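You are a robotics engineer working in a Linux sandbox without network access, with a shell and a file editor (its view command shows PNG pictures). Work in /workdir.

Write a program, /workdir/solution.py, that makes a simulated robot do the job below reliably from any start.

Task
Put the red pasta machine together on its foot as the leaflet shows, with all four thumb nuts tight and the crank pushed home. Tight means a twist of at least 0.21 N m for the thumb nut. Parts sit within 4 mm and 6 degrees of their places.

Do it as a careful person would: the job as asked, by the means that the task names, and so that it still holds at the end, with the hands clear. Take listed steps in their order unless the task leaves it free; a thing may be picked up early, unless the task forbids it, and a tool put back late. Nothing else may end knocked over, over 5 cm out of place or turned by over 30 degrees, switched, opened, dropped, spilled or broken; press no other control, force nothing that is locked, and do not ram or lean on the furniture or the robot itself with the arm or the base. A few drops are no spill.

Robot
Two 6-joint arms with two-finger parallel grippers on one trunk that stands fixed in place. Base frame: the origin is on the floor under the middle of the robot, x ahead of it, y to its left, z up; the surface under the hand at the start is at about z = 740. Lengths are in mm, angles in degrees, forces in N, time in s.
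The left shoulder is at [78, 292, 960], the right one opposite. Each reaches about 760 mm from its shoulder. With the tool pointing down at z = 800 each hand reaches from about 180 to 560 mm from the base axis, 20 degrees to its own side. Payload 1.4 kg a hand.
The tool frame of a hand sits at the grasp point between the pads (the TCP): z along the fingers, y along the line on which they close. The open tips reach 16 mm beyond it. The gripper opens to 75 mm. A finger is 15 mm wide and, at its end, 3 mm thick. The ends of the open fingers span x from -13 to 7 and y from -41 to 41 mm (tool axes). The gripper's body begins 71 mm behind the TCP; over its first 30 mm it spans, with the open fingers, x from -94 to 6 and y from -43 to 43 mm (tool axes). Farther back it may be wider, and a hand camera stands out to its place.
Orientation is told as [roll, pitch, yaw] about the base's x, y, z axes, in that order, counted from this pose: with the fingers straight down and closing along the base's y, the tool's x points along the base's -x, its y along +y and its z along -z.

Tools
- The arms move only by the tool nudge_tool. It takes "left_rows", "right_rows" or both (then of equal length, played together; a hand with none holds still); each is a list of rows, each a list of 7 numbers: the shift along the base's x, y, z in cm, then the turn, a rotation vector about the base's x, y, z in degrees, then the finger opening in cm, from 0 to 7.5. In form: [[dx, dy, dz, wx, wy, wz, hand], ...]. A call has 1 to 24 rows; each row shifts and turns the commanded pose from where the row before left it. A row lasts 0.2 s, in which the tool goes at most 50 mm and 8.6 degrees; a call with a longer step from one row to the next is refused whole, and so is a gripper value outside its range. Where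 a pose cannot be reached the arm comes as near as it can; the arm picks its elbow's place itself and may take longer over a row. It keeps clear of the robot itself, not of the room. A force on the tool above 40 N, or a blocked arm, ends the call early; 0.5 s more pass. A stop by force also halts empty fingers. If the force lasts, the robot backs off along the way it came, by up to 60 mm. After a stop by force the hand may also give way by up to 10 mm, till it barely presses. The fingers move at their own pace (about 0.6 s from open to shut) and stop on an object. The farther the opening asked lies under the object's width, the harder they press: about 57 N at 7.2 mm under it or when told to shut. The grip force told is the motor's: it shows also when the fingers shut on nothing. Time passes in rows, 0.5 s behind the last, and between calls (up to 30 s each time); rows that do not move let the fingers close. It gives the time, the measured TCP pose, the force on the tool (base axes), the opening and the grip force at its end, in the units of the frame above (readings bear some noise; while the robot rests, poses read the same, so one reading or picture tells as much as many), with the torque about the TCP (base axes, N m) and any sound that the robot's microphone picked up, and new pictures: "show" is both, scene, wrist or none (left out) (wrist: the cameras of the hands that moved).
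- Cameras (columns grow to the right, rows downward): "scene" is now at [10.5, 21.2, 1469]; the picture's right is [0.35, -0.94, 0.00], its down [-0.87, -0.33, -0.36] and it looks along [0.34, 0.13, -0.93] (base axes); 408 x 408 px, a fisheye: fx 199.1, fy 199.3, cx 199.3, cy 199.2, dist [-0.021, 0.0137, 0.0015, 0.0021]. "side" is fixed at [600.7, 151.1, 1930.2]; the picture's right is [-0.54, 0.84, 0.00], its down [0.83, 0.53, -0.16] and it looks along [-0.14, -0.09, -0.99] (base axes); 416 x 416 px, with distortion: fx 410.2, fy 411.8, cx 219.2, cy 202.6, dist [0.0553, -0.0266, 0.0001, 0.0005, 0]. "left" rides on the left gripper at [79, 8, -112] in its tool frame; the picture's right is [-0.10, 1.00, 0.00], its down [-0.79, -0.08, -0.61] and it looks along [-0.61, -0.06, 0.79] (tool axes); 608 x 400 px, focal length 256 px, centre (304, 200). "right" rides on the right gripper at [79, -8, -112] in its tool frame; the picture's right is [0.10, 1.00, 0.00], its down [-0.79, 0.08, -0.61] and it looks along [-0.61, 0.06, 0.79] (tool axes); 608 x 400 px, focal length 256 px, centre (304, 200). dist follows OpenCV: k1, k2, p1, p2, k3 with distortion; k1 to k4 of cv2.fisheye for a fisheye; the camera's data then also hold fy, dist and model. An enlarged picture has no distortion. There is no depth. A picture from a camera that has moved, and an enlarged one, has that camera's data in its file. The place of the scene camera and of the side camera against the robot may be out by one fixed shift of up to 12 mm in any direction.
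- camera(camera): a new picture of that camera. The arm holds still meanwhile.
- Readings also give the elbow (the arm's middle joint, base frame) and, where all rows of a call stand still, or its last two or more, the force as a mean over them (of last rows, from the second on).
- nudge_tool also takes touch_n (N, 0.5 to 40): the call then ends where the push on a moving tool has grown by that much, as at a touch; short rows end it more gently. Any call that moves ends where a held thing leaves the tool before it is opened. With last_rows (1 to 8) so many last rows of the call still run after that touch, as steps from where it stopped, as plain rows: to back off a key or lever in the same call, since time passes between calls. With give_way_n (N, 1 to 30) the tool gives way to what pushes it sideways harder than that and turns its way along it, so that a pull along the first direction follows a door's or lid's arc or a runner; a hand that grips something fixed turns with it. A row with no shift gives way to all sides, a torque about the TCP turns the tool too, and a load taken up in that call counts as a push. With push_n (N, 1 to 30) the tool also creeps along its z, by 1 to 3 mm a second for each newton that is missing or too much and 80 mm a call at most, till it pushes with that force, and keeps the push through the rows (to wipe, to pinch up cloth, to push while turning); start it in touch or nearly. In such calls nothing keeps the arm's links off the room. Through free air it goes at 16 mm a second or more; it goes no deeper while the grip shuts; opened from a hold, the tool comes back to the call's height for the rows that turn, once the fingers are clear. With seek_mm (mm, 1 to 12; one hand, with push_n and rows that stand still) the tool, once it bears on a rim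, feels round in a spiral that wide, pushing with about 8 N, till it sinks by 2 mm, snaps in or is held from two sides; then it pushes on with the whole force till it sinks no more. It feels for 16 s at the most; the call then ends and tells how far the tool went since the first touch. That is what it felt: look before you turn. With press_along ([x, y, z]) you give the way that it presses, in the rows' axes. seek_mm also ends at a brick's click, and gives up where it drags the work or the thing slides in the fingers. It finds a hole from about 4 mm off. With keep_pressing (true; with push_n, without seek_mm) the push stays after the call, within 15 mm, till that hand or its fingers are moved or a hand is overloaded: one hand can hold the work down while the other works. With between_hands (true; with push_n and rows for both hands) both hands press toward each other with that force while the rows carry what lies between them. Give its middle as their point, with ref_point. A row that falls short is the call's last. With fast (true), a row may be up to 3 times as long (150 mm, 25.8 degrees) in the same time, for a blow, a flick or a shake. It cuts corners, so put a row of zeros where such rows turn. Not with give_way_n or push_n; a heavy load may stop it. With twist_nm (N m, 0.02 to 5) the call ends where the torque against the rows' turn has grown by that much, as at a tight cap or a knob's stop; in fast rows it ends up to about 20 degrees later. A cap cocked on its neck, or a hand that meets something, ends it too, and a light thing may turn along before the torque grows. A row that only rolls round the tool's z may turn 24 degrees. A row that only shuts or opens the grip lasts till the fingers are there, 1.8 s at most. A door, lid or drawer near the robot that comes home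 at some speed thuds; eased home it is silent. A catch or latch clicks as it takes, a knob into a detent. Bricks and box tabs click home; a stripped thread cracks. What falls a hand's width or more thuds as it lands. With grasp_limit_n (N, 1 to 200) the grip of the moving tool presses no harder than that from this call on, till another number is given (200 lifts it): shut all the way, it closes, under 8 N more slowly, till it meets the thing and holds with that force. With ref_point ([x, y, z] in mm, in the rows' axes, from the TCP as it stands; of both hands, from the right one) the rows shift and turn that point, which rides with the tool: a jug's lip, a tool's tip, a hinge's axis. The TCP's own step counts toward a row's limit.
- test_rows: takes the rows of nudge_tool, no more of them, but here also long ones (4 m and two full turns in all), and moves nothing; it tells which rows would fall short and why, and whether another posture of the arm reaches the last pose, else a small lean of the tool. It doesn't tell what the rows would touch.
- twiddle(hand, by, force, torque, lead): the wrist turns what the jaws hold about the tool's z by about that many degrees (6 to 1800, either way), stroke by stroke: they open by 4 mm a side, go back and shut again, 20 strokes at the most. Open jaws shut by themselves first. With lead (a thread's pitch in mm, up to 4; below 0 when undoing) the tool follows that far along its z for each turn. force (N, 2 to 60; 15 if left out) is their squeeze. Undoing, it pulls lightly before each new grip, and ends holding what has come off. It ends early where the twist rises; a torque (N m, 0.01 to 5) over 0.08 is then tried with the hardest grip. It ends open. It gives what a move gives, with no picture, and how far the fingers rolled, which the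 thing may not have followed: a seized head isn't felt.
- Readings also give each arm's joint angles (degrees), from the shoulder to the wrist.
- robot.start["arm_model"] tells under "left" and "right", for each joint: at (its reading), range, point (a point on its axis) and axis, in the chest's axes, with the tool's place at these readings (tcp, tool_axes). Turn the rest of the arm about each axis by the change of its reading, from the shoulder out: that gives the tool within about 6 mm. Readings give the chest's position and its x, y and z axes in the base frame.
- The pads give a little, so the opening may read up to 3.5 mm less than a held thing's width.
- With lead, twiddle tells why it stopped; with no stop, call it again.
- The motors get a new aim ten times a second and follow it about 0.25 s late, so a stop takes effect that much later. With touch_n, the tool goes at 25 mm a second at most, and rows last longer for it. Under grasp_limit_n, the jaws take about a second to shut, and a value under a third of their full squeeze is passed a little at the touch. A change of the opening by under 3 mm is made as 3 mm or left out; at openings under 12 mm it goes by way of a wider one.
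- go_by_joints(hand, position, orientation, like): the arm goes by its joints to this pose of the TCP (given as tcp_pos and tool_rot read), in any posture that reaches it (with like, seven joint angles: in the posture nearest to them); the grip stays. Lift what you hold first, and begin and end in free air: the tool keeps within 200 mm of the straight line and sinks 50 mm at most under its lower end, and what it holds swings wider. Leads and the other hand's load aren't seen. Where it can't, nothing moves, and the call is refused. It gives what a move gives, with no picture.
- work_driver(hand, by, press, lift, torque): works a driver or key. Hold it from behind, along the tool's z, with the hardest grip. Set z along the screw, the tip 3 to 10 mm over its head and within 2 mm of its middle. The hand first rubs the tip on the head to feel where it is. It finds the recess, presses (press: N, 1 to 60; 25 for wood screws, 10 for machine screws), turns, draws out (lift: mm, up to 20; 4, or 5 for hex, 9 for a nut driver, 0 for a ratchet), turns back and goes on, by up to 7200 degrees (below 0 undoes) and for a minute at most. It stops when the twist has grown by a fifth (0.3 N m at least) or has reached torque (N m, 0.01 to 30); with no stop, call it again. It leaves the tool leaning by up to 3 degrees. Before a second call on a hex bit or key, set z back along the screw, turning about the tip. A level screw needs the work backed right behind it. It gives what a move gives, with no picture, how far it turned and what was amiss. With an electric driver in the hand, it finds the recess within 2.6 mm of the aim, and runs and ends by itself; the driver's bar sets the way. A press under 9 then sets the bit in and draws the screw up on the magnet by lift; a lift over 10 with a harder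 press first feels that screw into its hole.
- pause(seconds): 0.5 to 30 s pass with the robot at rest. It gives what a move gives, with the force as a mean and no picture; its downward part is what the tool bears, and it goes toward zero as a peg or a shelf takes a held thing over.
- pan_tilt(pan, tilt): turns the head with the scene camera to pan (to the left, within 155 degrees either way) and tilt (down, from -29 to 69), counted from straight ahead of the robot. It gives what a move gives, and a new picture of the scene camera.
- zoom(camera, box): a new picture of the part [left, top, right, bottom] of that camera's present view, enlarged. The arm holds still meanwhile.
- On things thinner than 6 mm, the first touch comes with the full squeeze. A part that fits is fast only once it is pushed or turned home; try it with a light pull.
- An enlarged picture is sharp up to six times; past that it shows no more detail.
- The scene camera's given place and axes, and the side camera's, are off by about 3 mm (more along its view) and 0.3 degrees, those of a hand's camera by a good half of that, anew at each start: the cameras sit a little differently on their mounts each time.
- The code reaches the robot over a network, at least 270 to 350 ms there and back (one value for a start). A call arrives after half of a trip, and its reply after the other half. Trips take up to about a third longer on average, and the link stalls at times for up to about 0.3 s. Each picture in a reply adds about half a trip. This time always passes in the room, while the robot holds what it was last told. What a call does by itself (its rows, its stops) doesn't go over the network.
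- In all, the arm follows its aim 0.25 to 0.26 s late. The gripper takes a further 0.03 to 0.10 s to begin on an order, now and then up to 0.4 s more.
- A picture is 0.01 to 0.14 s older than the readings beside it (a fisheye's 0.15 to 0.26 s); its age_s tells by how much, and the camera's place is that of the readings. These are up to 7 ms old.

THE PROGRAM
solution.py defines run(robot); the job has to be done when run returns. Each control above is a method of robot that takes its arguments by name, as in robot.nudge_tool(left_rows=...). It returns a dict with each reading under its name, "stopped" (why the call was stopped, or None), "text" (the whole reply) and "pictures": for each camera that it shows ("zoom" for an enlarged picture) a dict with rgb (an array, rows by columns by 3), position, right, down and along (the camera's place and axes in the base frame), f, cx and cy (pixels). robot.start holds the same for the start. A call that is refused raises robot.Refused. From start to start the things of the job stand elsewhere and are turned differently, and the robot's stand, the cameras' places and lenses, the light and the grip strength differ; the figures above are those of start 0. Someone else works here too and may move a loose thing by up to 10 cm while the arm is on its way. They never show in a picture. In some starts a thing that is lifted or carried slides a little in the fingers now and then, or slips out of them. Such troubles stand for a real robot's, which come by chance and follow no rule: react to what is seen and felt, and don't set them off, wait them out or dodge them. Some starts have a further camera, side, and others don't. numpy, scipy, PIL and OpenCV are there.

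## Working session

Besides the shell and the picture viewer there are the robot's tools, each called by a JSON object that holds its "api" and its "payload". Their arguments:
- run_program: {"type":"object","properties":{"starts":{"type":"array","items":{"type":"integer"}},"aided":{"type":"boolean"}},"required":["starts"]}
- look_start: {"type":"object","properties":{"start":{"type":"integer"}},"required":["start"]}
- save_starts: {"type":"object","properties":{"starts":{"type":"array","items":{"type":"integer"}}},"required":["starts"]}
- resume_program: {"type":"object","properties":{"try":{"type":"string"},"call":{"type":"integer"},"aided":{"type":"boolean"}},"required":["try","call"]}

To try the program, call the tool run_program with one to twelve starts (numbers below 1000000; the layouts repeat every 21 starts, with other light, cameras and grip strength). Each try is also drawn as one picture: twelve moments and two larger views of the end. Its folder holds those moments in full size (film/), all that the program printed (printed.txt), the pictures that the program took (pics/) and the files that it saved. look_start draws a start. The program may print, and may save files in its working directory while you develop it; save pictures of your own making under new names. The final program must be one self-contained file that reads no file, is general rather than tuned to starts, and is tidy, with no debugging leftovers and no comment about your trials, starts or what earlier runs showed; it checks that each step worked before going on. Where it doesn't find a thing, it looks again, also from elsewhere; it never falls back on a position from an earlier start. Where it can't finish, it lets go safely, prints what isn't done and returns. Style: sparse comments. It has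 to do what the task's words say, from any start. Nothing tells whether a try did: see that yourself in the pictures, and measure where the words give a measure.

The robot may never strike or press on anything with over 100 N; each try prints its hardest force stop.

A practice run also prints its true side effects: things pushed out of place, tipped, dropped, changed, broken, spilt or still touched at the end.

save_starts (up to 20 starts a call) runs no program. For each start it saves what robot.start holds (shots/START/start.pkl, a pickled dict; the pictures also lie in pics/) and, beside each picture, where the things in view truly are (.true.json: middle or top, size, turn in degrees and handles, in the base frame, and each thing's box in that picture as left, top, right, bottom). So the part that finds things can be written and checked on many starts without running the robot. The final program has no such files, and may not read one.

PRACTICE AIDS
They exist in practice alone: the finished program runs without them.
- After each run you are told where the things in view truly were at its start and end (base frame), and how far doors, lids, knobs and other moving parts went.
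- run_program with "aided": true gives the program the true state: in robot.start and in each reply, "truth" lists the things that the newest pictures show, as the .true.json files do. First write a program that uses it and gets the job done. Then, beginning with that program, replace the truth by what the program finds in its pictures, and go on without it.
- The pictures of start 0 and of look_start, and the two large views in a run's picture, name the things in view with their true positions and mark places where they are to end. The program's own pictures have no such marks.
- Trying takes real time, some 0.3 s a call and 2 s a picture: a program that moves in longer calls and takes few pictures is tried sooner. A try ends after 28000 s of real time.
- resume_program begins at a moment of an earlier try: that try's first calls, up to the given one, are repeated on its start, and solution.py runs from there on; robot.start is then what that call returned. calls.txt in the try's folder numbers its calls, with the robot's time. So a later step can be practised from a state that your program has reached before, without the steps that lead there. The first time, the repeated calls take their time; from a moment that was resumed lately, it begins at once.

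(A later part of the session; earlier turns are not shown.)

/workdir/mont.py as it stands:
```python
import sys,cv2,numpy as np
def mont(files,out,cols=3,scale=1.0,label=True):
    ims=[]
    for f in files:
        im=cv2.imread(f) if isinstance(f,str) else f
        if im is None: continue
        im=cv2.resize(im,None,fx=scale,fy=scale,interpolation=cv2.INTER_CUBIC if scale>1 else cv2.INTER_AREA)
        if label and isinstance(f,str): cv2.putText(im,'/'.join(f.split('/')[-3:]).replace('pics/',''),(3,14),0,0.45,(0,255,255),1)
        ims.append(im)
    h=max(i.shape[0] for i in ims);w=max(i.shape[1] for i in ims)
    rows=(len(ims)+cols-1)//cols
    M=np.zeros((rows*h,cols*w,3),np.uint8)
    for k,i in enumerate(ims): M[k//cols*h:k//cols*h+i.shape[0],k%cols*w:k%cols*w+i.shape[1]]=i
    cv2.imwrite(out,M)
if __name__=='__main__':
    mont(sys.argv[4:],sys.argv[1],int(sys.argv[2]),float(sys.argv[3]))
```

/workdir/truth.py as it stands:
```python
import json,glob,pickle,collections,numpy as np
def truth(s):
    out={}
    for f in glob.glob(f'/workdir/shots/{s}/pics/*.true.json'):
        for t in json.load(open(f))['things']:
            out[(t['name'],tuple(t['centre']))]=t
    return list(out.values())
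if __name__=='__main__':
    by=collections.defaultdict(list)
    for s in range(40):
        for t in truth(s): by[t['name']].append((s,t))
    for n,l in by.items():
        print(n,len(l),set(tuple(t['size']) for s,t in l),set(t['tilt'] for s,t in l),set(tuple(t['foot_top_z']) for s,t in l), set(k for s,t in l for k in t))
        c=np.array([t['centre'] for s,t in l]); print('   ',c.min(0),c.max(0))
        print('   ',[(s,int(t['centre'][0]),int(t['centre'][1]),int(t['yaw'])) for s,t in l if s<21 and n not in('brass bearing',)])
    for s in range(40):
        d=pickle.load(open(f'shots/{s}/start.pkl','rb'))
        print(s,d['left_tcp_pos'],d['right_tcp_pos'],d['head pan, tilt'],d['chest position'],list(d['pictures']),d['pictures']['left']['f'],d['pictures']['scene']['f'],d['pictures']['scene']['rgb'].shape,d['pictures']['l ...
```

```bash
cd /workdir; sed -n 505,676p solution.py; sed -n 1426,1466p solution.py; sed -n 1598,1617p solution.py; sed -n 2047,2075p solution.py; ls runs/036_start103/pics | tail -30; ls runs/036_start103/pics | wc -l
```

```text
        """The aim that holds the arm and its load at q, exerting a wrench (N, N m) at a point of the tool."""
        tool = chain(self.side, q)[6]
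        lead = 0 if wrench is None else torques(self.side, q, apply(tool, point), wrench)
        if self.held:
            middle = apply(tool @ self.in_hand, self.held.shape.middle)
            lead = lead + torques(self.side, q, middle, np.r_[self.weight * UP, 0, 0, 0])
        return q + self.bias + lead / STIFFNESS

    def send(self, aims, openings=None, **options):
        """Plays joint aims, one a row, cut into rows that the robot takes."""
        rows, ends, last, pace = [], [], self.command, 3 if options.get('fast') else 1
        for i, aim in enumerate(aims):
            self.opening = float(np.clip(self.opening if openings is None else openings[i], 0, 75))
            goal = chain(self.side, np.clip(aim, JOINT_LOW, JOINT_HIGH))[6]
            step = offset(goal, last)
            for left in range(int(max(norm(step[:3]) / 49, norm(step[3:]) / 8.4) / pace) + 1, 0, -1):
                row = (offset(goal, last) / left / ROW_UNITS).round(2) * (i == 0 or np.any(aim != aims[i - 1]))
                last = nudged(last, row * ROW_UNITS)
                rows.append([*map(float, row), round(self.opening / 10, 2)])
                ends.append(last)
        self.calls += 1
        self.parked = False
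        for i in range(0, len(rows), 24):
            reply = self.robot.nudge_tool(**{self.name + '_rows': rows[i:i + 24]}, **options)
            self.take(reply, ends[i:i + 24][-1])
            if reply['stopped']:
                raise (Slipped if 'left the tool' in reply['stopped'] else Trouble)(reply['stopped'])
            if 'out of reach' in reply['text']:
                self.command = self.read_tool(reply)
                self.reset_command()
                raise Trouble('out of reach')

    def take(self, reply, command):
        tool = self.read_tool(reply)
        self.command, self.adrift = (tool, True) if reply['stopped'] else (command, self.adrift)
        self.width, self.force = reply[self.name + '_gripper_width'], np.array(reply[self.name + '_contact_force'])
        self.torque = np.array(reply[self.name + '_wrist_torque'])
        self.note_joints(refined(self.side, np.delete(reply[self.name + '_joint angles'], 2), 0.04, tool))

    def crept(self, picture):
        """Tells whether the arm has moved on between its last reading and a picture, and takes that in."""
        tool = picture_place(picture) @ inv(self.mount)
        if norm((tool - chain(self.side, self.q)[6])[:3, 3]) < 2.2:
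            return False
        self.note_joints(refined(self.side, refined(self.side, self.q, 1, tool), 1, tool))
        return True

    def reset_command(self):
        """Rows are relative, so their errors add up and a stop leaves the command unknown: an absolute move sets it anew."""
        q = np.clip(self.rest_aim(self.q), JOINT_LOW + 1, JOINT_HIGH - 1)
        tool, self.calls = chain(self.side, q)[6], 0
        angles = Rotation.from_matrix(tool[:3, :3] @ DOWN).as_euler('xyz', degrees=True)
        try:
            self.take(self.robot.go_by_joints(hand=self.name, position=tool[:3, 3].tolist(), orientation=angles.tolist(),
                                              like=np.insert(q, 2, 0).tolist()), tool)
            self.adrift = False
        except self.robot.Refused:
            pass

    def leads(self, path, least):
        """For each waypoint, the way that each joint is being driven: -1, 0 or 1."""
        reached, way, ways = self.q.copy(), np.zeros(6), []
        for i, q in enumerate(path):
            ahead = path[min(i + 2, len(path) - 1)] - reached
            turning = (np.abs(ahead) > least) & (np.sign(ahead) == np.sign(q - reached))
            way = np.where(turning, np.sign(ahead), way)
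            reached = np.where((q - reached) * way > 0, q, reached)
            ways.append(way)
        return np.array(ways)

    def follow(self, path, opening=None, free=True):
        """Runs through joint waypoints, one a row. In free air it learns from where the joints come to rest."""
        start, ways = self.q, self.leads(path, self.LEAST_STEP)
        aims = [self.rest_aim(q) + way * self.band(q) for q, way in zip(path, ways)]
        aims += aims[-1:] * 2 + [self.rest_aim(path[-1])]
        self.send(aims, None if opening is None else [opening] * len(aims))
        if free:
            short = np.clip(path[-1] - self.q, -1.2, 1.2)
            driven = (ways[-1] != 0) & ((np.abs(self.q - start) > 0.25) | (short * ways[-1] > 0.3))
            self.bias = np.clip(self.bias + 0.25 * short * driven, -1.2, 1.2)
            self.extra_band = np.clip(self.extra_band + 0.1 * short * ways[-1] * driven, -0.5, 1.2)

    def stride(self, legs, lead=0.0, **options):
        """Runs briskly through legs of joint waypoints, each of which begins by setting the fingers."""
        path, openings = [self.q], [self.opening]
        for waypoints, opening in legs:
            path += [path[-1], *waypoints, waypoints[-1]]
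            openings += [opening] * (len(waypoints) + 2)
        aims = [self.rest_aim(q) + way * self.band(q) for q, way in zip(path, self.leads(path, self.LEAST_STEP))]
        aims = aims[:-2] + [aims[-1] + lead] * 2 + [self.rest_aim(path[-1])]
        self.send(aims, openings + openings[-1:], fast=True, **options)

    def pressing(self, path, wrenches, point):
        """The aims for joint waypoints in contact. Small moves are left to the shoulder and to the wrenches."""
        shoulder = np.arange(6) == 1
        ways = self.leads(path, np.where(shoulder, 0.15, 0.8))
        ways *= shoulder | (np.abs(np.diff([self.q, *path], axis=0)) > 0.03)
        return [self.rest_aim(q, w, point) + way * self.band(q) for q, w, way in zip(path, wrenches, ways)]

    def press(self, path, wrenches, point):
        aims = self.pressing(path, wrenches, point)
        self.send(aims + aims[-1:] + [self.rest_aim(path[-1])])

    def pulse(self, step, free=True):
        """Steps some joints a little, while their friction holds the others."""
        start, way = self.q, np.sign(step)
        rest = self.rest_aim(start + step)
        self.send([rest + way * self.band(start) + sum((way == w) * self.pulse_leads[w] for w in BOTH)] * 3 + [rest])
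        short = np.clip(start + step - self.q, -1, 1) + 0.15 * way * (np.abs(self.q - start) < 0.05)
        for w in BOTH if free else ():
            self.pulse_leads[w] = np.clip(self.pulse_leads[w] + 0.75 * short * (way == w), -1.5, 1.5)

    def sinking(self, depth, point):
        """The step of the shoulder alone that lowers a point of the tool."""
        return (np.arange(6) == 1) * -depth / self.jacobian(apply(self.tool(), point))[2, 1]

    def dip(self, depth, point, push):
        """Makes such a step with the wrist braced by a push."""
        step = self.sinking(depth, point)
        braced = self.rest_aim(self.q + step, np.r_[-push * UP, 0, 0, 0], point)
        lead = np.sign(step) * self.band(self.q) + (step != 0) * self.pulse_leads[1]
        self.send([braced + lead] * 3 + [self.rest_aim(self.q + step)])

    def correction(self, goal, point, weights, later=()):
        """The joint steps that best take the tool to a goal at a point, and the weighted miss without them.

        The joints named in later make their step afterwards, till the tool is there."""
        miss, slope = weights @ twist_at(goal @ inv(self.tool()), point), weights @ self.jacobian(point)
        noise, options = norm(slope, axis=0) * self.STEP_NOISE, []
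        noise[list(later)] = 0
        for used in itertools.product(*[(True,) if j in later else (False, True) for j in range(6)]):
            used = np.array(used)
            part = slope * used
            step = np.linalg.solve(part.T @ part + np.diag(0.05 * noise ** 2 + 1e-6), part.T @ miss)
            options.append((np.hypot(norm(miss - part @ step), norm(noise[used] * np.hypot(1, step[used] / 2))), step * used))
        return min(options, key=lambda o: o[0])[1], options[0][0]

    def trim(self, goal, point, weights, pulses=3):
        for _ in range(pulses):
            step, miss = self.correction(goal, point, weights)
            if miss < 1 or not step.any():
                break
            self.pulse(step)

    def sweep(self, a, b, stride=40.0):
        """Joint waypoints from a to b, at most a stride apart at the tool."""
        tools = chain(self.side, np.linspace(a, b, 9))[6]
        steps = np.array([offset(m, n) for m, n in zip(tools[1:], tools)])
        count = int(8 * max(norm(steps[:, :3], axis=1).max(), 5.5 * norm(steps[:, 3:], axis=1).max()) / stride) + 1
        return list(np.linspace(a, b, count + 1)[1:])

    def line(self, goal, stride=15.0):
        """Joint waypoints along the straight line to a tool pose."""
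        start = self.tool()
        step = offset(goal, start)
        count = int(max(norm(step[:3]), 4 * norm(step[3:])) / stride) + 1
        path = self.joints(np.array([nudged(start, step * (i + 1) / count) for i in range(count)]))
        if slack(path[-1]) < -1:
            raise Trouble('out of reach')
        return list(path if np.isfinite(path).all() else np.linspace(self.q, path[-1], count + 1)[1:])

    def rise(self, height):
        """Lifts the tool straight up as far as it reaches, and by the shoulder from there."""
        heights = np.linspace(0, height, int(height / 8) + 2)
        path = self.joints(np.array([shifted(self.tool(), z * UP) for z in heights[1:]]))
        count = int(np.cumprod(slack(path) > min(slack(self.q), 0) - 0.5).sum())
        path = [self.q, *path[:count]]
        path += [path[-1] + self.sinking(heights[count] - z, np.zeros(3)) for z in heights[count + 1:]]
        self.follow(path[1:], free=False)

    def grip(self, opening, force=200):
        self.send([self.rest_aim(self.q)] * 2, [opening] * 2, grasp_limit_n=force)
    def route(self, arm, goal, opening):
        """The corners of a way through joint space that keeps clear of the room."""
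        held = [arm.held] if arm.held else []
        load = apply(arm.in_hand, arm.held.shape.at[::len(arm.held.shape.at) // 90]) if held else None
        widths, nodes = {arm.width, max(opening, arm.width)}, [arm.q, goal]
        for q in nodes[:2]:
            tool = arm.tool(q)
            back = unit((arm.tool(PARK)[:3, 3] - tool[:3, 3]) * (1, 1, 0))
            options = [arm.joints(shifted(tool, up * UP + pull * back)) for up, pull in ((45, 0), (100, 15), (160, 70))]
            options += [q - (0, a, 0, 0, 0, 0) for a in (7, 18)] + [np.r_[q[0], PARK[1:k], q[k:]] for k in (4, 6)]
            nodes += [option for option in options if slack(option) > 2]
        nodes = np.array(nodes + [PARK])
        ends = arm.tool(nodes[:2])[:, :3, 3]
        rooms = self.arm_clearance(arm, nodes[:2], widths, held, 28, load)
        costs = norm((nodes[:, None] - nodes) * (8, 8, 7, 6, 5, 5), axis=2) / 40 + 3
        checked = set()
        while True:
            before, way = dijkstra(costs, indices=1, return_predecessors=True)[1], [0]
            while way[-1] != 1:
                way.append(before[way[-1]])
            fresh = {tuple(sorted(edge)) for edge in zip(way, way[1:])} - checked
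            if not fresh:
                return nodes[way[1:]]
            for a, b in fresh:
                path = np.array(arm.sweep(nodes[a], nodes[b], 14))
                away = norm(arm.tool(path)[:, None, :3, 3] - ends, axis=2)
                wanted = np.maximum(rooms + 0.25 * away, np.minimum(rooms + away - 20, 8)).min(1).clip(None, 30) - 2
                lack = wanted - self.arm_clearance(arm, path, widths, held, 28, load)
                costs[a, b] = costs[b, a] = costs[a, b] + 3 * lack.max().clip(0)
            checked |= fresh

    def strain(self, arm, tools, away, elbow=30, least=2.5):
        """Postures for tool poses, and how awkward they are there and a way off; inf out of reach."""
        q, off = arm.joints(tools), arm.joints(raised(tools, away))
        spare = np.minimum(slack(q), slack(off) + 1)
        with np.errstate(invalid='ignore'):
            cost = ((14 - spare).clip(0) / 3 + (50 - q[..., 2]).clip(0) / 10 + (np.abs(q[..., 4] - 90) / 50) ** 4
                    + (np.degrees(np.arccos(-tools[..., 2, 2].clip(-1, 1))) / 36) ** 2)
            return q, np.where((spare > least) & (np.abs(q[..., 4] - 90) < 76) & (q[..., 2] > elbow), cost, np.inf)

    def unseen(self, thing, point, tools):
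    def stroke(self, nut):
        """The arm and the tool poses of the longest stroke that turns a nut clockwise on its stud."""
        best = (0, None, None)
        for arm, tilt in itertools.product(self.arms, range(-54, 55, 9)):
            turns = [rz(a) @ ry(tilt) @ DOWN for a in range(0, -720, -6)]
            tools = np.array([pose(turn, apply(nut.place, (0, 0, 12)) - turn @ PINCH) for turn in turns])
            q, cost = self.strain(arm, tools, -10 * UP, 40, 8)
            free = np.isfinite(cost)
            if free.any():
                free[free] = self.arm_clearance(arm, q[free], [28, 48], [nut], 6) > 0.5
            first = 0
            for i in np.flatnonzero(free):
                first = first if i and free[i - 1] and np.abs(q[i] - q[i - 1]).max() < 25 else i
                start = max(first, i - 32)
                worth = (i - start) / (1 + cost[start:i + 1].mean() / 12)
                best = max(best, (worth, arm, tools[start:i + 1]), key=lambda b: b[0])
        if not best[0]:
            raise Trouble('the nut cannot be turned')
        return best[1:]

    def check_seat(self, arm, thing, seat):
        """Looks at a part that has been let go; tells whether it sits as it should."""
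        thing.place, thing.fitted = seat, False
        if not self.fix(arm, thing):
            raise Lost(thing)
        if misfit(thing, seat) < 1:
            thing.place, thing.fitted = seat, True
        return thing.fitted

    def gauge_stud(self, arm, seat):
        """A nut's seat, set right by the tip of its stud, which has play in the yoke."""
        view = self.look(arm, apply(seat, SHAPES['nut'].corners), 32)
        self.anchor(arm, view)
        fit = view.fit([(SHAPES['stud'], seat)], spread(EYE, 0.8, 0.8, 0.12, 0.01, 0.01, 0.01),
                       self.machine()[1:] + self.loose(arm), reaches=(12, 8, 5, 4))
        return shifted(seat, fit.twist[:3] * (fit.quality > 0.6))

    def gauge_nut(self, arm, nut, seat):
        """Measures how high a nut stands on its stud; tells whether it is seen there."""
        view = self.look(arm, apply(nut.place, nut.shape.corners), 60)
        self.anchor(arm, view, nut)
        screens = self.bench.bodies([nut]) + arm.gripper()
        doubt = spread(EYE, 0.5, 0.5, 4, 0.7, 0.7, 10)
        fits = [view.fit([(nut.shape, seat)], doubt, screens, shifted(np.eye(4), z * UP), (7, 5, 4)) for z in (0, 2, 4, 6)]
        fit = max(fits, key=lambda f: f.quality)
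        if fit.quality > 0.55:
            nut.place = shifted(seat, np.clip(0.3 * (nut.place - seat)[2, 3] + 0.7 * fit.twist[2], 0, 8) * UP)
        return fit.quality > 0.55

913_zoom.json
913_zoom.png
917_zoom.json
917_zoom.png
921_zoom.json
921_zoom.png
924_zoom.json
924_zoom.png
927_zoom.json
927_zoom.png
930_zoom.json
930_zoom.png
937_zoom.json
937_zoom.png
939_zoom.json
939_zoom.png
948_zoom.json
948_zoom.png
955_zoom.json
955_zoom.png
962_zoom.json
962_zoom.png
970_zoom.json
970_zoom.png
977_zoom.json
977_zoom.png
984_zoom.json
984_zoom.png
999_zoom.json
999_zoom.png
700
```

```bash
cd /workdir/runs/036_start103; awk '{printf "%s:%s:%s ", $1, int($2), substr($4,1,1)}' calls.txt | cut -d' ' -f 640-1100 | fold -w 220; echo; head -c 1500 printed.txt; cat pics/1171_zoom.json; ls pics | grep png | sort -n | tail -110 | tr '\n' ' '
```

```text
640:1260:n 641:1260:z 642:1263:n 643:1264:n 644:1266:n 645:1266:z 646:1268:n 647:1270:n 648:1272:n 649:1272:z 650:1274:n 651:1276:n 652:1278:n 653:1278:z 654:1280:n 655:1282:n 656:1284:n 657:1286:n 658:1287:n 659:1289:n 
660:1289:z 661:1291:n 662:1292:z 663:1294:n 664:1295:n 665:1297:n 666:1297:z 667:1299:n 668:1301:n 669:1303:n 670:1303:z 671:1305:n 672:1307:n 673:1308:n 674:1310:n 675:1312:n 676:1312:z 677:1313:z 678:1315:n 679:1317:n 
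680:1318:n 681:1320:n 682:1320:z 683:1322:n 684:1324:n 685:1326:n 686:1326:z 687:1328:n 688:1330:n 689:1331:n 690:1332:z 691:1334:n 692:1336:n 693:1337:n 694:1339:n 695:1339:z 696:1341:n 697:1342:z 698:1342:z 699:1344:n 
700:1346:n 701:1348:n 702:1348:z 703:1349:z 704:1351:n 705:1353:n 706:1354:n 707:1355:z 708:1357:n 709:1359:n 710:1360:n 711:1362:n 712:1362:z 713:1363:z 714:1365:n 715:1365:z 716:1368:n 717:1369:n 718:1371:n 719:1371:z 
720:1373:n 721:1375:n 722:1377:n 723:1377:z 724:1378:z 725:1380:n 726:1381:n 727:1383:n 728:1385:n 729:1387:n 730:1388:n 731:1389:z 732:1391:n 733:1391:z 734:1393:n 735:1395:n 736:1396:n 737:1397:z 738:1397:z 739:1399:n 
740:1401:n 741:1403:n 742:1403:z 743:1404:z 744:1406:n 745:1407:n 746:1409:n 747:1411:n 748:1411:z 749:1412:z 750:1414:n 751:1416:n 752:1418:n 753:1419:n 754:1420:z 755:1422:n 756:1423:n 757:1425:n 758:1425:z 759:1427:n 
760:1429:n 761:1431:n 762:1431:z 763:1433:n 764:1435:n 765:1437:n 766:1437:z 767:1437:z 768:1439:n 769:1441:n 770:1442:z 771:1442:z 772:1444:n 773:1446:n 774:1448:n 775:1448:z 776:1449:z 777:1451:n 778:1452:n 779:1454:n 
780:1454:z 781:1455:z 782:1457:n 783:1458:n 784:1460:n 785:1462:n 786:1462:z 787:1465:n 788:1467:n 789:1469:n 790:1470:n 791:1471:z 792:1471:z 793:1473:n 794:1475:n 795:1476:n 796:1477:z 797:1479:n 798:1481:n 799:1482:n 
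800:1483:z 801:1483:z 802:1485:n 803:1487:n 804:1489:n 805:1490:n 806:1491:z 807:1493:n 808:1494:n 809:1496:n 810:1498:n 811:1498:z 812:1501:n 813:1502:n 814:1504:n 815:1504:z 816:1506:n 817:1508:n 818:1510:n 819:1510:z 
820:1511:z 821:1513:n 822:1515:n 823:1516:n 824:1518:n 825:1520:n 826:1520:z 827:1522:n 828:1528:n 829:1529:z 830:1532:n 831:1533:n 832:1536:n 833:1536:z 834:1537:g 835:1543:n 836:1546:n 837:1547:z 838:1549:n 839:1550:z 
840:1552:n 841:1554:n 842:1555:n 843:1557:n 844:1559:n 845:1559:z 846:1565:n 847:1567:n 848:1567:z 849:1570:n 850:1570:z 851:1571:z 852:1573:n 853:1574:n 854:1576:n 855:1576:z 856:1578:n 857:1580:n 858:1582:n 859:1582:z 
860:1584:n 861:1586:n 862:1586:z 863:1588:n 864:1590:n 865:1590:z 866:1592:n 867:1594:n 868:1594:z 869:1599:n 870:1601:n 871:1603:n 872:1604:g 873:1610:n 874:1612:n 875:1612:z 876:1614:n 877:1615:z 878:1617:n 879:1624:n 
880:1625:n 881:1632:n 882:1634:n 883:1641:n 884:1642:n 885:1642:z 886:1650:n 887:1651:n 888:1658:n 889:1660:n 890:1667:n 891:1668:n 892:1669:z 893:1676:n 894:1677:n 895:1685:n 896:1686:n 897:1693:n 898:1695:n 899:1695:z 
900:1703:n 901:1704:n 902:1711:n 903:1712:n 904:1719:n 905:1721:n 906:1721:z 907:1728:n 908:1730:n 909:1737:n 910:1738:n 911:1745:n 912:1747:n 913:1747:z 914:1754:n 915:1756:n 916:1763:n 917:1764:n 918:1771:n 919:1773:n 
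920:1773:z 921:1774:n 922:1776:n 923:1778:n 924:1779:n 925:1781:n 926:1782:n 927:1784:n 928:1785:n 929:1787:n 930:1788:n 931:1790:n 932:1791:n 933:1794:n 934:1795:z 935:1796:n 936:1798:n 937:1799:n 938:1801:n 939:1802:n 
940:1803:n 941:1806:n 942:1807:g 943:1812:n 944:1812:z 945:1815:n 946:1815:z 947:1817:n 948:1819:n 949:1821:n 950:1823:n 951:1823:z 952:1828:n 953:1829:z 954:1831:n 955:1831:z 956:1832:z 957:1834:n 958:1836:n 959:1836:z 
960:1838:n 961:1840:n 962:1840:z 963:1844:n 964:1845:n 965:1847:n 966:1849:g 967:1854:n 968:1854:z 969:1857:n 970:1857:z 971:1859:n 972:1866:n 973:1873:n 974:1881:n 975:1881:z 976:1884:n 977:1885:n 978:1892:n 979:1899:n 
980:1905:n 981:1906:z 982:1908:n 983:1915:n 984:1921:n 985:1928:n 986:1929:z 987:1931:n 988:1932:n 989:1939:n 990:1946:n 991:1953:n 992:1953:z 993:1960:n 994:1967:n 995:1974:n 996:1974:z 997:1981:n 998:1988:n 999:1995:n 
1000:1995:z 1001:2002:n 1002:2009:n 1003:2016:n 1004:2016:z 1005:2018:n 1006:2025:n 1007:2031:n 1008:2039:n 1009:2039:z 1010:2041:n 1011:2048:n 1012:2055:n 1013:2056:n 1014:2058:n 1015:2059:n 1016:2060:n 1017:2062:n 1018
:2063:n 1019:2065:n 1020:2066:n 1021:2068:n 1022:2069:n 1023:2073:n 1024:2073:z 1025:2075:n 1026:2077:n 1027:2079:n 1028:2080:n 1029:2082:n 1030:2083:n 1031:2085:n 1032:2086:n 1033:2087:n 1034:2089:n 1035:2090:n 1036:209
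1:n 1037:2094:n 1038:2095:g 1039:2101:n 1040:2102:n 1041:2103:z 1042:2105:n 1043:2106:z 1044:2108:n 1045:2109:n 1046:2111:n 1047:2113:n 1048:2114:n 1049:2116:n 1050:2117:z 1051:2123:n 1052:2124:n 1053:2124:z 1054:2126:n 
1055:2126:z 1056:2127:z 1057:2129:n 1058:2131:n 1059:2131:z 1060:2137:n 1061:2138:n 1062:2141:n 1063:2142:g 1064:2147:n 1065:2150:n 1066:2150:z 1067:2153:n 1068:2153:z 1069:2161:n 1070:2163:n 1071:2170:n 1072:2171:n 1073
:2178:n 1074:2179:n 1075:2179:z 1076:2187:n 1077:2189:n 1078:2196:n 1079:2197:n 1080:2204:n 1081:2206:n 1082:2206:z 1083:2214:n 1084:2216:n 1085:2223:n 1086:2224:n 1087:2231:n 1088:2232:n 1089:2232:z 1090:2240:n 1091:224
2:n 1092:2249:n 1093:2250:n 1094:2255:n 1095:2256:n 1096:2258:n 1097:2260:g 1098:2265:n 1099:2267:n 1100:2267:z

Setback at the nut: the nut does not go on
Setback at the nut: stopped in row 10 (right hand): the held thing left the tool; the commanded pose is now the measured one
Setback at the nut: stopped in row 12 (right hand): the held thing left the tool; the commanded pose is now the measured one
Setback at the nut: out of reach
Setback at the nut: out of reach
Setback at the nut: out of reach
Setback at the nut: out of reach
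Setback at the nut: out of reach
Setback at the nut: out of reach
Setback at the nut: out of reach
Setback at the nut: out of reach
Setback at the nut: out of reach
Setback at the nut: out of reach
Setback at the nut: out of reach
Setback at the nut: out of reach
Setback at the nut: out of reach
Setback at the nut: out of reach
Setback at the nut: out of reach
Setback at the nut: out of reach
Setback at the nut: out of reach
Setback at the nut: out of reach
Setback at the nut: out of reach
Setback at the nut: out of reach
Stopped: out of reach
Not done: nut, hopper, crank
{"position": [507.3, -276.1, 1002.8], "right": [-0.9288, -0.365, -0.064], "down": [-0.2921, 0.6148, 0.7326], "along": [-0.228, 0.6991, -0.6777], "f": 401.7, "cx": 303.7, "cy": 237.2, "age_s": 0.03}761_zoom.png 762_zoom.png 766_zoom.png 771_zoom.png 772_zoom.png 774_zoom.png 778_zoom.png 782_zoom.png 783_zoom.png 791_zoom.png 793_zoom.png 797_zoom.png 798_zoom.png 802_zoom.png 803_zoom.png 808_zoom.png 809_zoom.png 814_zoom.png 818_zoom.png 822_zoom.png 826_zoom.png 827_zoom.png 830_zoom.png 831_zoom.png 835_zoom.png 836_zoom.png 840_zoom.png 841_zoom.png 847_zoom.png 852_zoom.png 853_zoom.png 857_zoom.png 861_zoom.png 862_zoom.png 867_zoom.png 872_zoom.png 876_zoom.png 880_zoom.png 881_zoom.png 887_zoom.png 890_zoom.png 895_zoom.png 899_zoom.png 901_zoom.png 907_zoom.png 910_zoom.png 912_zoom.png 913_zoom.png 917_zoom.png 921_zoom.png 924_zoom.png 927_zoom.png 930_zoom.png 937_zoom.png 939_zoom.png 948_zoom.png 955_zoom.png 962_zoom.png 970_zoom.png 977_zoom.png 984_zoom.png 999_zoom.png 1009_zoom.png 1011_zoom.png 1016_zoom.png 1018_zoom.png 1020_zoom.png 1021_zoom.png 1024_zoom.png 1027_zoom.png 1033_zoom.png 1035_zoom.png 1040_zoom.png 1047_zoom.png 1052_zoom.png 1058_zoom.png 1062_zoom.png 1067_zoom.png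 1071_zoom.png 1076_zoom.png 1091_zoom.png 1109_zoom.png 1111_zoom.png 1118_zoom.png 1121_zoom.png 1123_zoom.png 1124_zoom.png 1127_zoom.png 1134_zoom.png 1136_zoom.png 1143_zoom.png 1150_zoom.png 1158_zoom.png 1169_zoom.png 1171_zoom.png 1179_zoom.png 1181_zoom.png 1197_zoom.png 1207_zoom.png 1209_zoom.png 1216_zoom.png 1218_zoom.png 1220_zoom.png 1226_zoom.png 1229_zoom.png 1231_zoom.png 1232_zoom.png 1236_zoom.png 1238_zoom.png 1241_zoom.png 
```

```bash
cd /workdir; sed -n 345,408p solution.py; sed -n 2292,2312p solution.py; sed -n 1853,1897p solution.py; grep -n "^STEPS" -A14 solution.py; grep -n "^def way_out" -A6 solution.py;  grep -n "^def raised" -A6 solution.py; grep -n "^PINCH\|^NUT_\|^TWIST" solution.py; cat lib.py | head -60
```

```text
def chain(side, q):
    """The frames of the six links and of the tool, for one posture or an array of them."""
    q = np.moveaxis(np.asarray(q, float), -1, 0)
    steps = [hinge(2, -side * q[0], (60, 300 * side, 960)), hinge(1, q[1], (20, 0, 0)), hinge(1, q[2] - 90, (0, 0, 264)),
             hinge(1, q[3] - 90, (245, 0, 60)), hinge(0, side * (q[4] - 90), (0, 0, -74)),
             hinge(2, side * q[5], (0, 0, 0)), TOOL]
    return list(itertools.accumulate(steps, np.matmul))


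def solve(side, tool):
    """Joint angles for one tool pose or an array of them; nan out of reach."""
    flange = tool @ inv(TOOL)
    x, y, z = np.moveaxis(flange[..., :3, 3] - (60, 300 * side, 960), -1, 0)
    heading = np.degrees(np.arctan2(y, x))
    m = hinge(2, -heading, (0, 0, 0)) @ flange
    pitch = np.arctan2(m[..., 0, 2], m[..., 2, 2])
    roll, yaw = np.arcsin(np.clip(-m[..., 1, 2], -1, 1)), np.arctan2(m[..., 1, 0], m[..., 1, 1])
    out, up = np.hypot(x, y) - 20 + 74 * np.sin(pitch), z + 74 * np.cos(pitch)
    upper, fore = 264, np.hypot(245, 60)
    with np.errstate(invalid='ignore'):
        bend = np.arccos((out ** 2 + up ** 2 - upper ** 2 - fore ** 2) / (2 * upper * fore))
    shoulder = np.arctan2(out, up) - np.arctan2(fore * np.sin(bend), upper + fore * np.cos(bend))
    elbow = bend + np.arctan2(60, 245)
    return np.stack([-side * heading, *np.degrees([shoulder, elbow, pitch + np.pi - shoulder - elbow]),
                     90 + side * np.degrees(roll), side * np.degrees(yaw)], -1)


def jacobian(side, q, point):
    """The twist of a point that rides with the tool, per degree of each joint."""
    links = chain(side, q)
    axes = np.array([m[:3, k] * s for m, k, s in zip(links, (2, 1, 1, 1, 0, 2), (-side, 1, 1, 1, side, side))])
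    return np.c_[np.radians(np.cross(axes, point - np.array([m[:3, 3] for m in links[:6]]))), axes].T


def refined(side, q, sigma, tool):
    """Joint angles from a guess that is good to sigma, and a reading of the tool's pose."""
    scale = 1 / np.repeat((0.08, 0.04), 3)
    slope, miss = jacobian(side, q, tool[:3, 3]) * scale[:, None], offset(tool, chain(side, q)[6]) * scale
    return q + np.linalg.solve(slope.T @ slope + np.eye(6) / sigma ** 2, slope.T @ miss)


def torques(side, q, point, wrench):
    return np.degrees(jacobian(side, q, point)[:3].T @ wrench[:3]) / 1000 + jacobian(side, q, point)[3:].T @ wrench[3:]


def slack(q):
    """How many degrees the nearest joint has left; negative out of reach."""
    return np.nan_to_num(np.minimum(q - JOINT_LOW, JOINT_HIGH - q).min(-1), nan=-99)


def paced(path):
    """Waypoints along a path of postures, as far apart as the joints go briskly in a row, and closer at its ends."""
    gone = np.cumsum(np.abs(np.diff(path, axis=0, prepend=path[:1]) / (8, 9, 14, 16, 20, 22)).max(1))
    count = int(gone[-1]) + 1
    return np.array([np.interp(np.r_[np.arange(count) + 0.5, count] / count * gone[-1], gone, joint) for joint in path.T]).T


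def picture_place(picture):
    u, _, v = np.linalg.svd(np.array([picture['right'], picture['down'], picture['along']], float).T)
    return pose(u @ v, picture['position'])


# ---------------------------------------------------------------- an arm

    def let_go(self, arm, opening, height=HOVER):
        """Opens the hand and draws it back."""
        arm.held, arm.weight = None, 0.0
        arm.grip(opening)
        tool = arm.tool()
        paths = [arm.joints(np.array([shifted(tool, far * way) for far in np.linspace(0, height, 6)[1:]]))
                 for way in (way_out(tool), unit(way_out(tool) - tool[:3, 2]), -tool[:3, 2])]
        paths = [path for path in paths if slack(path).min() > min(2, slack(arm.q) - 0.5)]
        paths.sort(key=lambda path: path[:, 2].min() < 28)
        arm.follow(paths[0] if paths else arm.sweep(arm.q, arm.q - (0, height / 8, 0, 0, 0, 0), 10))

    def release_opening(self, arm):
        """How wide the fingers have room to open."""
        for gap in (9, 6, 4):
            width = np.clip(arm.width + 2 * gap + 2, 12, 75)
            tips = finger_centres(arm.tool()[None], np.array([width]))
            if self.planner.clearance(tips, np.tile(FINGER_BALLS[:, 3], 2), [arm.held], 3, False)[0] > 1:
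                break
        return width

    def holding(self, arm, place):
    def look(self, arm, points=None, margin=12.0):
        """A picture from a hand's camera, enlarged to the points if there are any."""
        size = arm.lens.size
        low, high = np.zeros(2), size
        if points is not None:
            arm.lens.place = arm.camera()
            pixels, margin = arm.lens.pixels(points), margin * arm.lens.scale(points.mean(0))
            low, high = (pixels.min(0) - margin).clip(0, size), (pixels.max(0) + margin).clip(0, size)
        span = size * np.clip(((high - low) / size).max(), 0.2, 1)
        low = ((low + high - span) / 2).clip(0, size - span)
        for _ in range(3):
            picture = self.robot.zoom(camera=arm.name, box=[*map(float, low), *map(float, low + span)])['pictures']['zoom']
            if not arm.crept(picture):
                break
        return View(picture, arm.camera())

    def machine(self, but=None):
        return [self.bench.foot.body()] + [t.body() for t in self.bench.things if t.fitted and t is not but]

    def loose(self, arm, also=None):
        return [t.body() for t in self.bench.things if not t.fitted or t is also] + arm.gripper()

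    def anchor(self, arm, view, but=None):
        """Sets the arm's error right by the machine in a picture; tells whether that worked."""
        bodies, screens = self.machine(but), self.loose(arm, but)
        centre = self.bench.foot.middle()
        doubt = 4 * arm.doubt(centre) + spread(EYE, 1, 1, 1, 0.3, 0.3, 0.3)
        off = np.sqrt(np.trace(doubt[:3, :3])) / 2
        first = int(np.clip(2.5 * off * view.scale(centre), 7, 16))
        fit = view.fit(bodies, doubt, screens, reaches=(first, first * 2 // 3, 5, 4))
        if off > 6:
            shifts = itertools.product(range(-51, 52, 17), repeat=2)
            others = [view.fit(bodies, doubt, screens, pose(EYE, view.place[:3, :2] @ s), (16, 16, 11, 7, 4)) for s in shifts]
            fit = max([fit] + others, key=lambda f: (f.quality - 0.3) * f.count)
        if fit.quality < 0.72:
            others = [view.fit(bodies, doubt, screens, shifted(fit.motion, s * step), (14, 9, 5, 4))
                      for step in (view.place[:3, :3] * (4, 4, 7)).T for s in BOTH]
            fit = max([fit] + others, key=lambda f: f.quality + 0.04 * (f is fit))
        if fit.quality < (0.55 if off > 6 else 0.4) or fit.count < (900 if off > 6 else 150):
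            arm.error_cov = arm.error_cov + np.diag(arm.ERROR_SIGMAS ** 2) / 8 * (fit.count > 900 and off < 20)
            return False
        arm.learn(lambda error: arm.camera(error=error), inv(fit.motion) @ view.place, centre, fit.information)
        view.place = inv(fit.motion) @ view.place
        return True

1817:STEPS = [[('dial frame', (0, STUD_Y, 0), 0), ('crank frame', (0, -STUD_Y, 0), 180)],
1818-         [('chute', (0, 0, 0), 0)],
1819-         [('scraper', (a * ROLLER_X, 0, 40), 0) for a in (1, -1)],
1820-         [('bearing', (a * ROLLER_X, b * STUD_Y, 52), 0) for a in (1, -1) for b in BOTH],
1821-         [('roller', (a * ROLLER_X, 0, 68.1), 0) for a in (1, -1)],
1822-         [('yoke', (0, b * STUD_Y, FRAME_TOP), 0) for b in BOTH],
1823-         [('nut', (a * STUD_X, b * STUD_Y, YOKE_TOP), 0) for a in (1, -1) for b in BOTH],
1824-         [('hopper', (0, 0, YOKE_TOP - 8.2), 0)],
1825-         [('crank', (0, -110, 30), 0)]]
1826-
1827-
1828-# ---------------------------------------------------------------- looking
1829-
1830-class Eyes:
1831-    """Takes pictures and reads from them where the arms, the machine and the parts are."""
1323:def way_out(tools):
1324-    """The steepest way up that keeps the fingers in their planes."""
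1325-    y = tools[..., :3, 1]
1326-    return unit(UP - y * y[..., 2:] - 0.05 * tools[..., :3, 2])
1327-
1328-
1329-def raised(tools, by):
1329:def raised(tools, by):
1330-    tools = tools.copy()
1331-    tools[..., :3, 3] += by
1332-    return tools
1333-
1334-
1335-# ---------------------------------------------------------------- planning
1184:PINCH, TIPS = np.array([-1.0, 0.0, 9.0]), np.array([0.0, 0.0, 16.0])
2130:NUT_OPENING, NUT_ADVANCE, LIGHT_GRIP, TWIST, PUSH = 46.0, 0.85, 12, 0.26, 32.0
import glob,pickle,sys,time,os
exec(''.join(open(f).read() for f in sorted(glob.glob('/workdir/src/*.py'))))
np.set_printoptions(precision=2,suppress=True,linewidth=200)
from truth import truth
from mont import mont
def load(p):
    d=pickle.load(open(p+'.pkl','rb'));d['rgb']=cv2.imread(p+'.png')[:,:,::-1].copy();return d
NAMES={'dial side frame':'dial frame','crank side frame':'crank frame','dough chute':'chute','steel roller':'roller','brass bearing':'bearing','thumb nut':'nut'}
def true_things(s):
    out=[]
    for t in truth(s):
        k=NAMES.get(t['name'],t['name']);R=rz(t['yaw']+(270 if k=='crank frame' else 90))
        if k=='crank':R=R@ry(-90)
        m=SHAPES[k].middle.copy()
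        if 'frame' in k:m[1]=6
        th=Thing(k,pose(R,np.array(t['centre'])-R@m));th.tilt=t['tilt'];out.append(th)
    return out
def draw(v,bodies,screens=(),k=1,im=None,col=(255,255,0)):
    if im is None: im=cv2.resize(v.rgb[:,:,::-1],None,fx=k,fy=k,interpolation=cv2.INTER_CUBIC)
    for p in v.edges(bodies,screens)[1]: cv2.circle(im,tuple(((p+.5)*k*8-4).astype(int)),5,col,-1,cv2.LINE_AA,3)
    return im
class FakeRobot:
    def __init__(s,n): s.start=pickle.load(open(f'/workdir/shots/{n}/start.pkl','rb'))
KNOWN={}
def world(s):
    T,F,table,walls=pickle.load(open(f'/workdir/sv/{s}.world','rb'));b=Bench();b.things=[Thing(k,p) for k,p in T];b.fixtures={k:Thing(k,p) for k,p in F.items()};b.table,b.walls=table,walls
    r=FakeRobot(s);P=Planner(b,[Arm(r,h) for h in SIDES]);P.known=KNOWN;return b,P
def lean(T): return round(angle(T[:3,2],-UP))
def named():
    d = {('shape', k): v for k, v in SHAPES.items()}; d.update({('finger', k): v for k, v in FINGERS.items()}); d['rail', 0] = RAIL
    d.update({('class', k): v for k, v in globals().items() if isinstance(v, type)}); return d
def restore(path, robot=None):
    d = named(); d['robot', 0] = robot; d['none', 0] = None; d['dict', 0] = {}
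    class U(pickle.Unpickler):
        def persistent_load(s, k): return d[k]
    return U(open(path, 'rb')).load()
def zoomfile(run,n):
    calls=[l.split() for l in open(f'{run}/calls.txt')];zs=[int(c[0]) for c in calls if c[-1]=='zoom'];fs=sorted(glob.glob(f'{run}/pics/*_zoom.png'),key=lambda f:int(os.path.basename(f).split('_')[0]))
    return fs[zs.index(n)-(len(zs)-len(fs))]
def noted(path):
    d=restore(path);run=os.path.dirname(os.path.dirname(path));n=int(os.path.basename(path)[:4])
    d['view']=View(dict(rgb=cv2.imread(zoomfile(run,n))[:,:,::-1].copy(),f=d['f'],cx=d['centre'][0]+.5,cy=d['centre'][1]+.5),d['place']);return d
def log(*a): print(*a)
def topdown(b,k=0.55,marks=()):
    im=np.full((int(680*k),int(1300*k),3),40,np.uint8)
    px=lambda p: np.int32(np.c_[(650-p[:,1])*k,(880-p[:,0])*k])
    pl,h=b.table; cv2.fillConvexPoly(im,px(apply(pl,[(h[0],h[1],0),(h[0],-h[1],0),(-h[0],-h[1],0),(-h[0],h[1],0)])),(80,110,80))
    col={RED:(40,40,200),BRASS:(30,190,230),BLUE:(255,90,30),BLACK:(0,0,0),WOOD:(90,140,190),PALE:(210,210,210),MIRROR:(210,210,210)}
    for sh,pl in b.bodies():
        for p in sorted(sh.pieces,key=lambda p:apply(pl,p.corners)[:,2].max()): cv2.fillConvexPoly(im,cv2.convexHull(px(apply(pl,p.corners))),col[p.material])
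    for s in (1,-1): cv2.circle(im,tuple(px(np.array([[60,300*s]]))[0].tolist()),int(680*k),(150,150,0),1)
    for m in marks: cv2.circle(im,tuple(px(np.array([m]))[0].tolist()),14,(255,0,255),1)
    return im
def moves(run):
    out=[];f=open(f'/workdir/runs/{run}/moves.pk','rb')
    while True:
        try: out.append(pickle.load(f))
        except EOFError: return out
def scatter(x,y,c,title,xr,yr,cr=(40,120),w=250,h=230):
    im=np.full((h,w,3),255,np.uint8);px=lambda a,b:(int((a-xr[0])/(xr[1]-xr[0])*w),int(h-(b-yr[0])/(yr[1]-yr[0])*h))
```

```bash
cd /workdir; ls sv/*.world | tr '\n' ' '; echo; for d in $(ls -d runs/0[23]*); do echo "$d $(stat -c '%y' $d/solution.py | cut -c6-19) $(stat -c '%y' $d/calls.txt | cut -c6-19) $(tail -1 $d/calls.txt)"; done | tail -60; ls -la --time-style=full-iso sol_0[23]*.py | cut -c30-; cat final.sh
```

```text
sv/0.world sv/1.world sv/10.world sv/11.world sv/12.world sv/13.world sv/14.world sv/15.world sv/16.world sv/17.world sv/18.world sv/19.world sv/2.world sv/20.world sv/3.world sv/4.world sv/5.world sv/6.world sv/7.world sv/8.world sv/9.world 
runs/023_start46 12-26 12:15:43 01-01 00:00:00 402 872.8 s zoom
runs/023_start52 12-26 12:15:43 01-01 00:00:00 402 942.9 s zoom
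runs/023_start64 12-26 12:15:43 01-01 00:00:00 422 987.2 s zoom
runs/023_start70 12-26 12:15:43 01-01 00:00:00 499 1114.4 s nudge_tool
runs/024_start22 12-26 12:56:45 01-01 00:00:00 293 640.8 s go_by_joints
runs/024_start23 12-26 12:56:45 01-01 00:00:00 1231 2712.8 s nudge_tool
runs/024_start27 12-26 12:56:46 01-01 00:00:00 1163 2559.7 s nudge_tool
runs/024_start33 12-26 12:56:45 01-01 00:00:00 1246 2723.6 s nudge_tool
runs/025_start26 12-26 14:21:56 01-01 00:00:00 355 1081.5 s zoom
runs/025_start31 12-26 14:22:02 01-01 00:00:00 1072 2484.0 s nudge_tool
runs/025_start39 12-26 14:21:55 01-01 00:00:00 311 514.7 s zoom
runs/025_start42 12-26 14:22:01 01-01 00:00:00 1129 2633.6 s nudge_tool
runs/026_start24 12-26 16:02:44 01-01 00:00:00 66 145.7 s zoom
runs/026_start26 12-26 16:03:26 01-01 00:00:00 163 400.5 s zoom
runs/026_start28 12-26 16:02:47 01-01 00:00:00 76 170.7 s zoom
runs/026_start29 12-26 16:02:48 01-01 00:00:00 79 227.2 s zoom
runs/026_start30 12-26 16:02:06 01-01 00:00:00 111 209.5 s zoom
runs/026_start32 12-26 16:02:06 01-01 00:00:00 35 78.2 s zoom
runs/026_start36 12-26 16:03:29 01-01 00:00:00 63 141.4 s zoom
runs/026_start37 12-26 16:02:44 01-01 00:00:00 73 167.8 s zoom
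runs/026_start38 12-26 16:02:06 01-01 00:00:00 36 74.0 s zoom
runs/026_start39 12-26 16:03:23 01-01 00:00:00 181 404.8 s nudge_tool
runs/026_start40 12-26 16:03:31 01-01 00:00:00 36 80.7 s zoom
runs/026_start41 12-26 16:02:06 01-01 00:00:00 11 14.8 s zoom
runs/027_start26 12-26 16:41:59 01-01 00:00:00 100 198.1 s zoom
runs/027_start31 12-26 16:42:03 01-01 00:00:00 74 156.3 s zoom
runs/027_start39 12-26 16:42:00 01-01 00:00:00 55 109.8 s zoom
runs/027_start42 12-26 16:42:03 01-01 00:00:00 77 167.1 s zoom
runs/028_start18 12-26 16:52:04 01-01 00:00:00 60 137.8 s zoom
runs/028_start39 12-26 16:52:01 01-01 00:00:00 61 132.8 s zoom
runs/028_start47 12-26 16:52:04 01-01 00:00:00 67 148.8 s zoom
runs/028_start60 12-26 16:52:05 01-01 00:00:00 98 200.5 s zoom
runs/029_start18 12-26 17:00:42 01-01 00:00:00 63 173.5 s nudge_tool
runs/029_start39 12-26 17:00:38 01-01 00:00:00 81 172.3 s nudge_tool
runs/029_start47 12-26 17:00:40 01-01 00:00:00 62 135.2 s zoom
runs/029_start60 12-26 17:00:42 01-01 00:00:00 73 145.3 s zoom
runs/030_start18 12-26 17:08:08 01-01 00:00:00 59 129.9 s zoom
runs/030_start39 12-26 17:08:05 01-01 00:00:00 60 126.1 s zoom
runs/030_start47 12-26 17:08:06 01-01 00:00:00 61 135.4 s zoom
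runs/030_start60 12-26 17:08:08 01-01 00:00:00 70 148.2 s nudge_tool
runs/031_start67 12-26 17:15:26 01-01 00:00:00 1061 2346.6 s nudge_tool
runs/031_start68 12-26 17:15:26 01-01 00:00:00 1081 2381.9 s nudge_tool
runs/031_start71 12-26 17:15:27 01-01 00:00:00 1080 2359.0 s zoom
runs/031_start72 12-26 17:15:26 01-01 00:00:00 1067 2151.3 s zoom
runs/032_start29 12-26 18:30:30 01-01 00:00:00 192 379.8 s zoom
runs/032_start50 12-26 18:30:29 01-01 00:00:00 187 393.2 s zoom
runs/032_start71 12-26 18:30:30 01-01 00:00:00 94 207.5 s zoom
runs/032_start8 12-26 18:30:28 01-01 00:00:00 164 361.1 s zoom
runs/033_start76 12-26 18:42:21 01-01 00:00:00 1003 2222.2 s nudge_tool
runs/033_start77 12-26 18:42:19 01-01 00:00:00 823 1609.5 s zoom
runs/033_start78 12-26 18:42:20 01-01 00:00:00 1249 2649.5 s nudge_tool
runs/033_start79 12-26 18:42:20 01-01 00:00:00 1182 2585.6 s nudge_tool
runs/034_start80 12-26 19:55:13 01-01 00:00:00 1148 2428.9 s nudge_tool
runs/034_start81 12-26 19:55:12 01-01 00:00:00 1073 2396.4 s nudge_tool
runs/034_start82 12-26 19:55:13 01-01 00:00:00 145 309.1 s zoom
runs/034_start83 12-26 19:55:12 01-01 00:00:00 1013 2286.1 s nudge_tool
runs/036_start103 12-26 21:20:25 01-01 00:00:00 1178 2426.2 s nudge_tool
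runs/036_start84 12-26 21:20:25 01-01 00:00:00 1527 3195.4 s nudge_tool
runs/036_start85 12-26 21:20:26 01-01 00:00:00 1110 2533.8 s nudge_tool
runs/036_start86 12-26 21:20:29 01-01 00:00:00 1030 2367.0 s nudge_tool
44 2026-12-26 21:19:54.822325240 +0000 sol_035.py
#!/bin/bash
cd /workdir; cat src/*.py | grep -v '# DEBUG$' | python -c "import re,sys; sys.stdout.write(re.sub(r'\n{4,}','\n\n\n',sys.stdin.read()))" > ${1:-clean.py}; python chk.py ${1:-clean.py}; grep -nE 'DEBUG|[^.]\blog\(|\.note\(|note_look|note_sighting|overlay|SETUP|checkpoint|open\(|true_of|traceback' ${1:-clean.py}; wc ${1:-clean.py}
```

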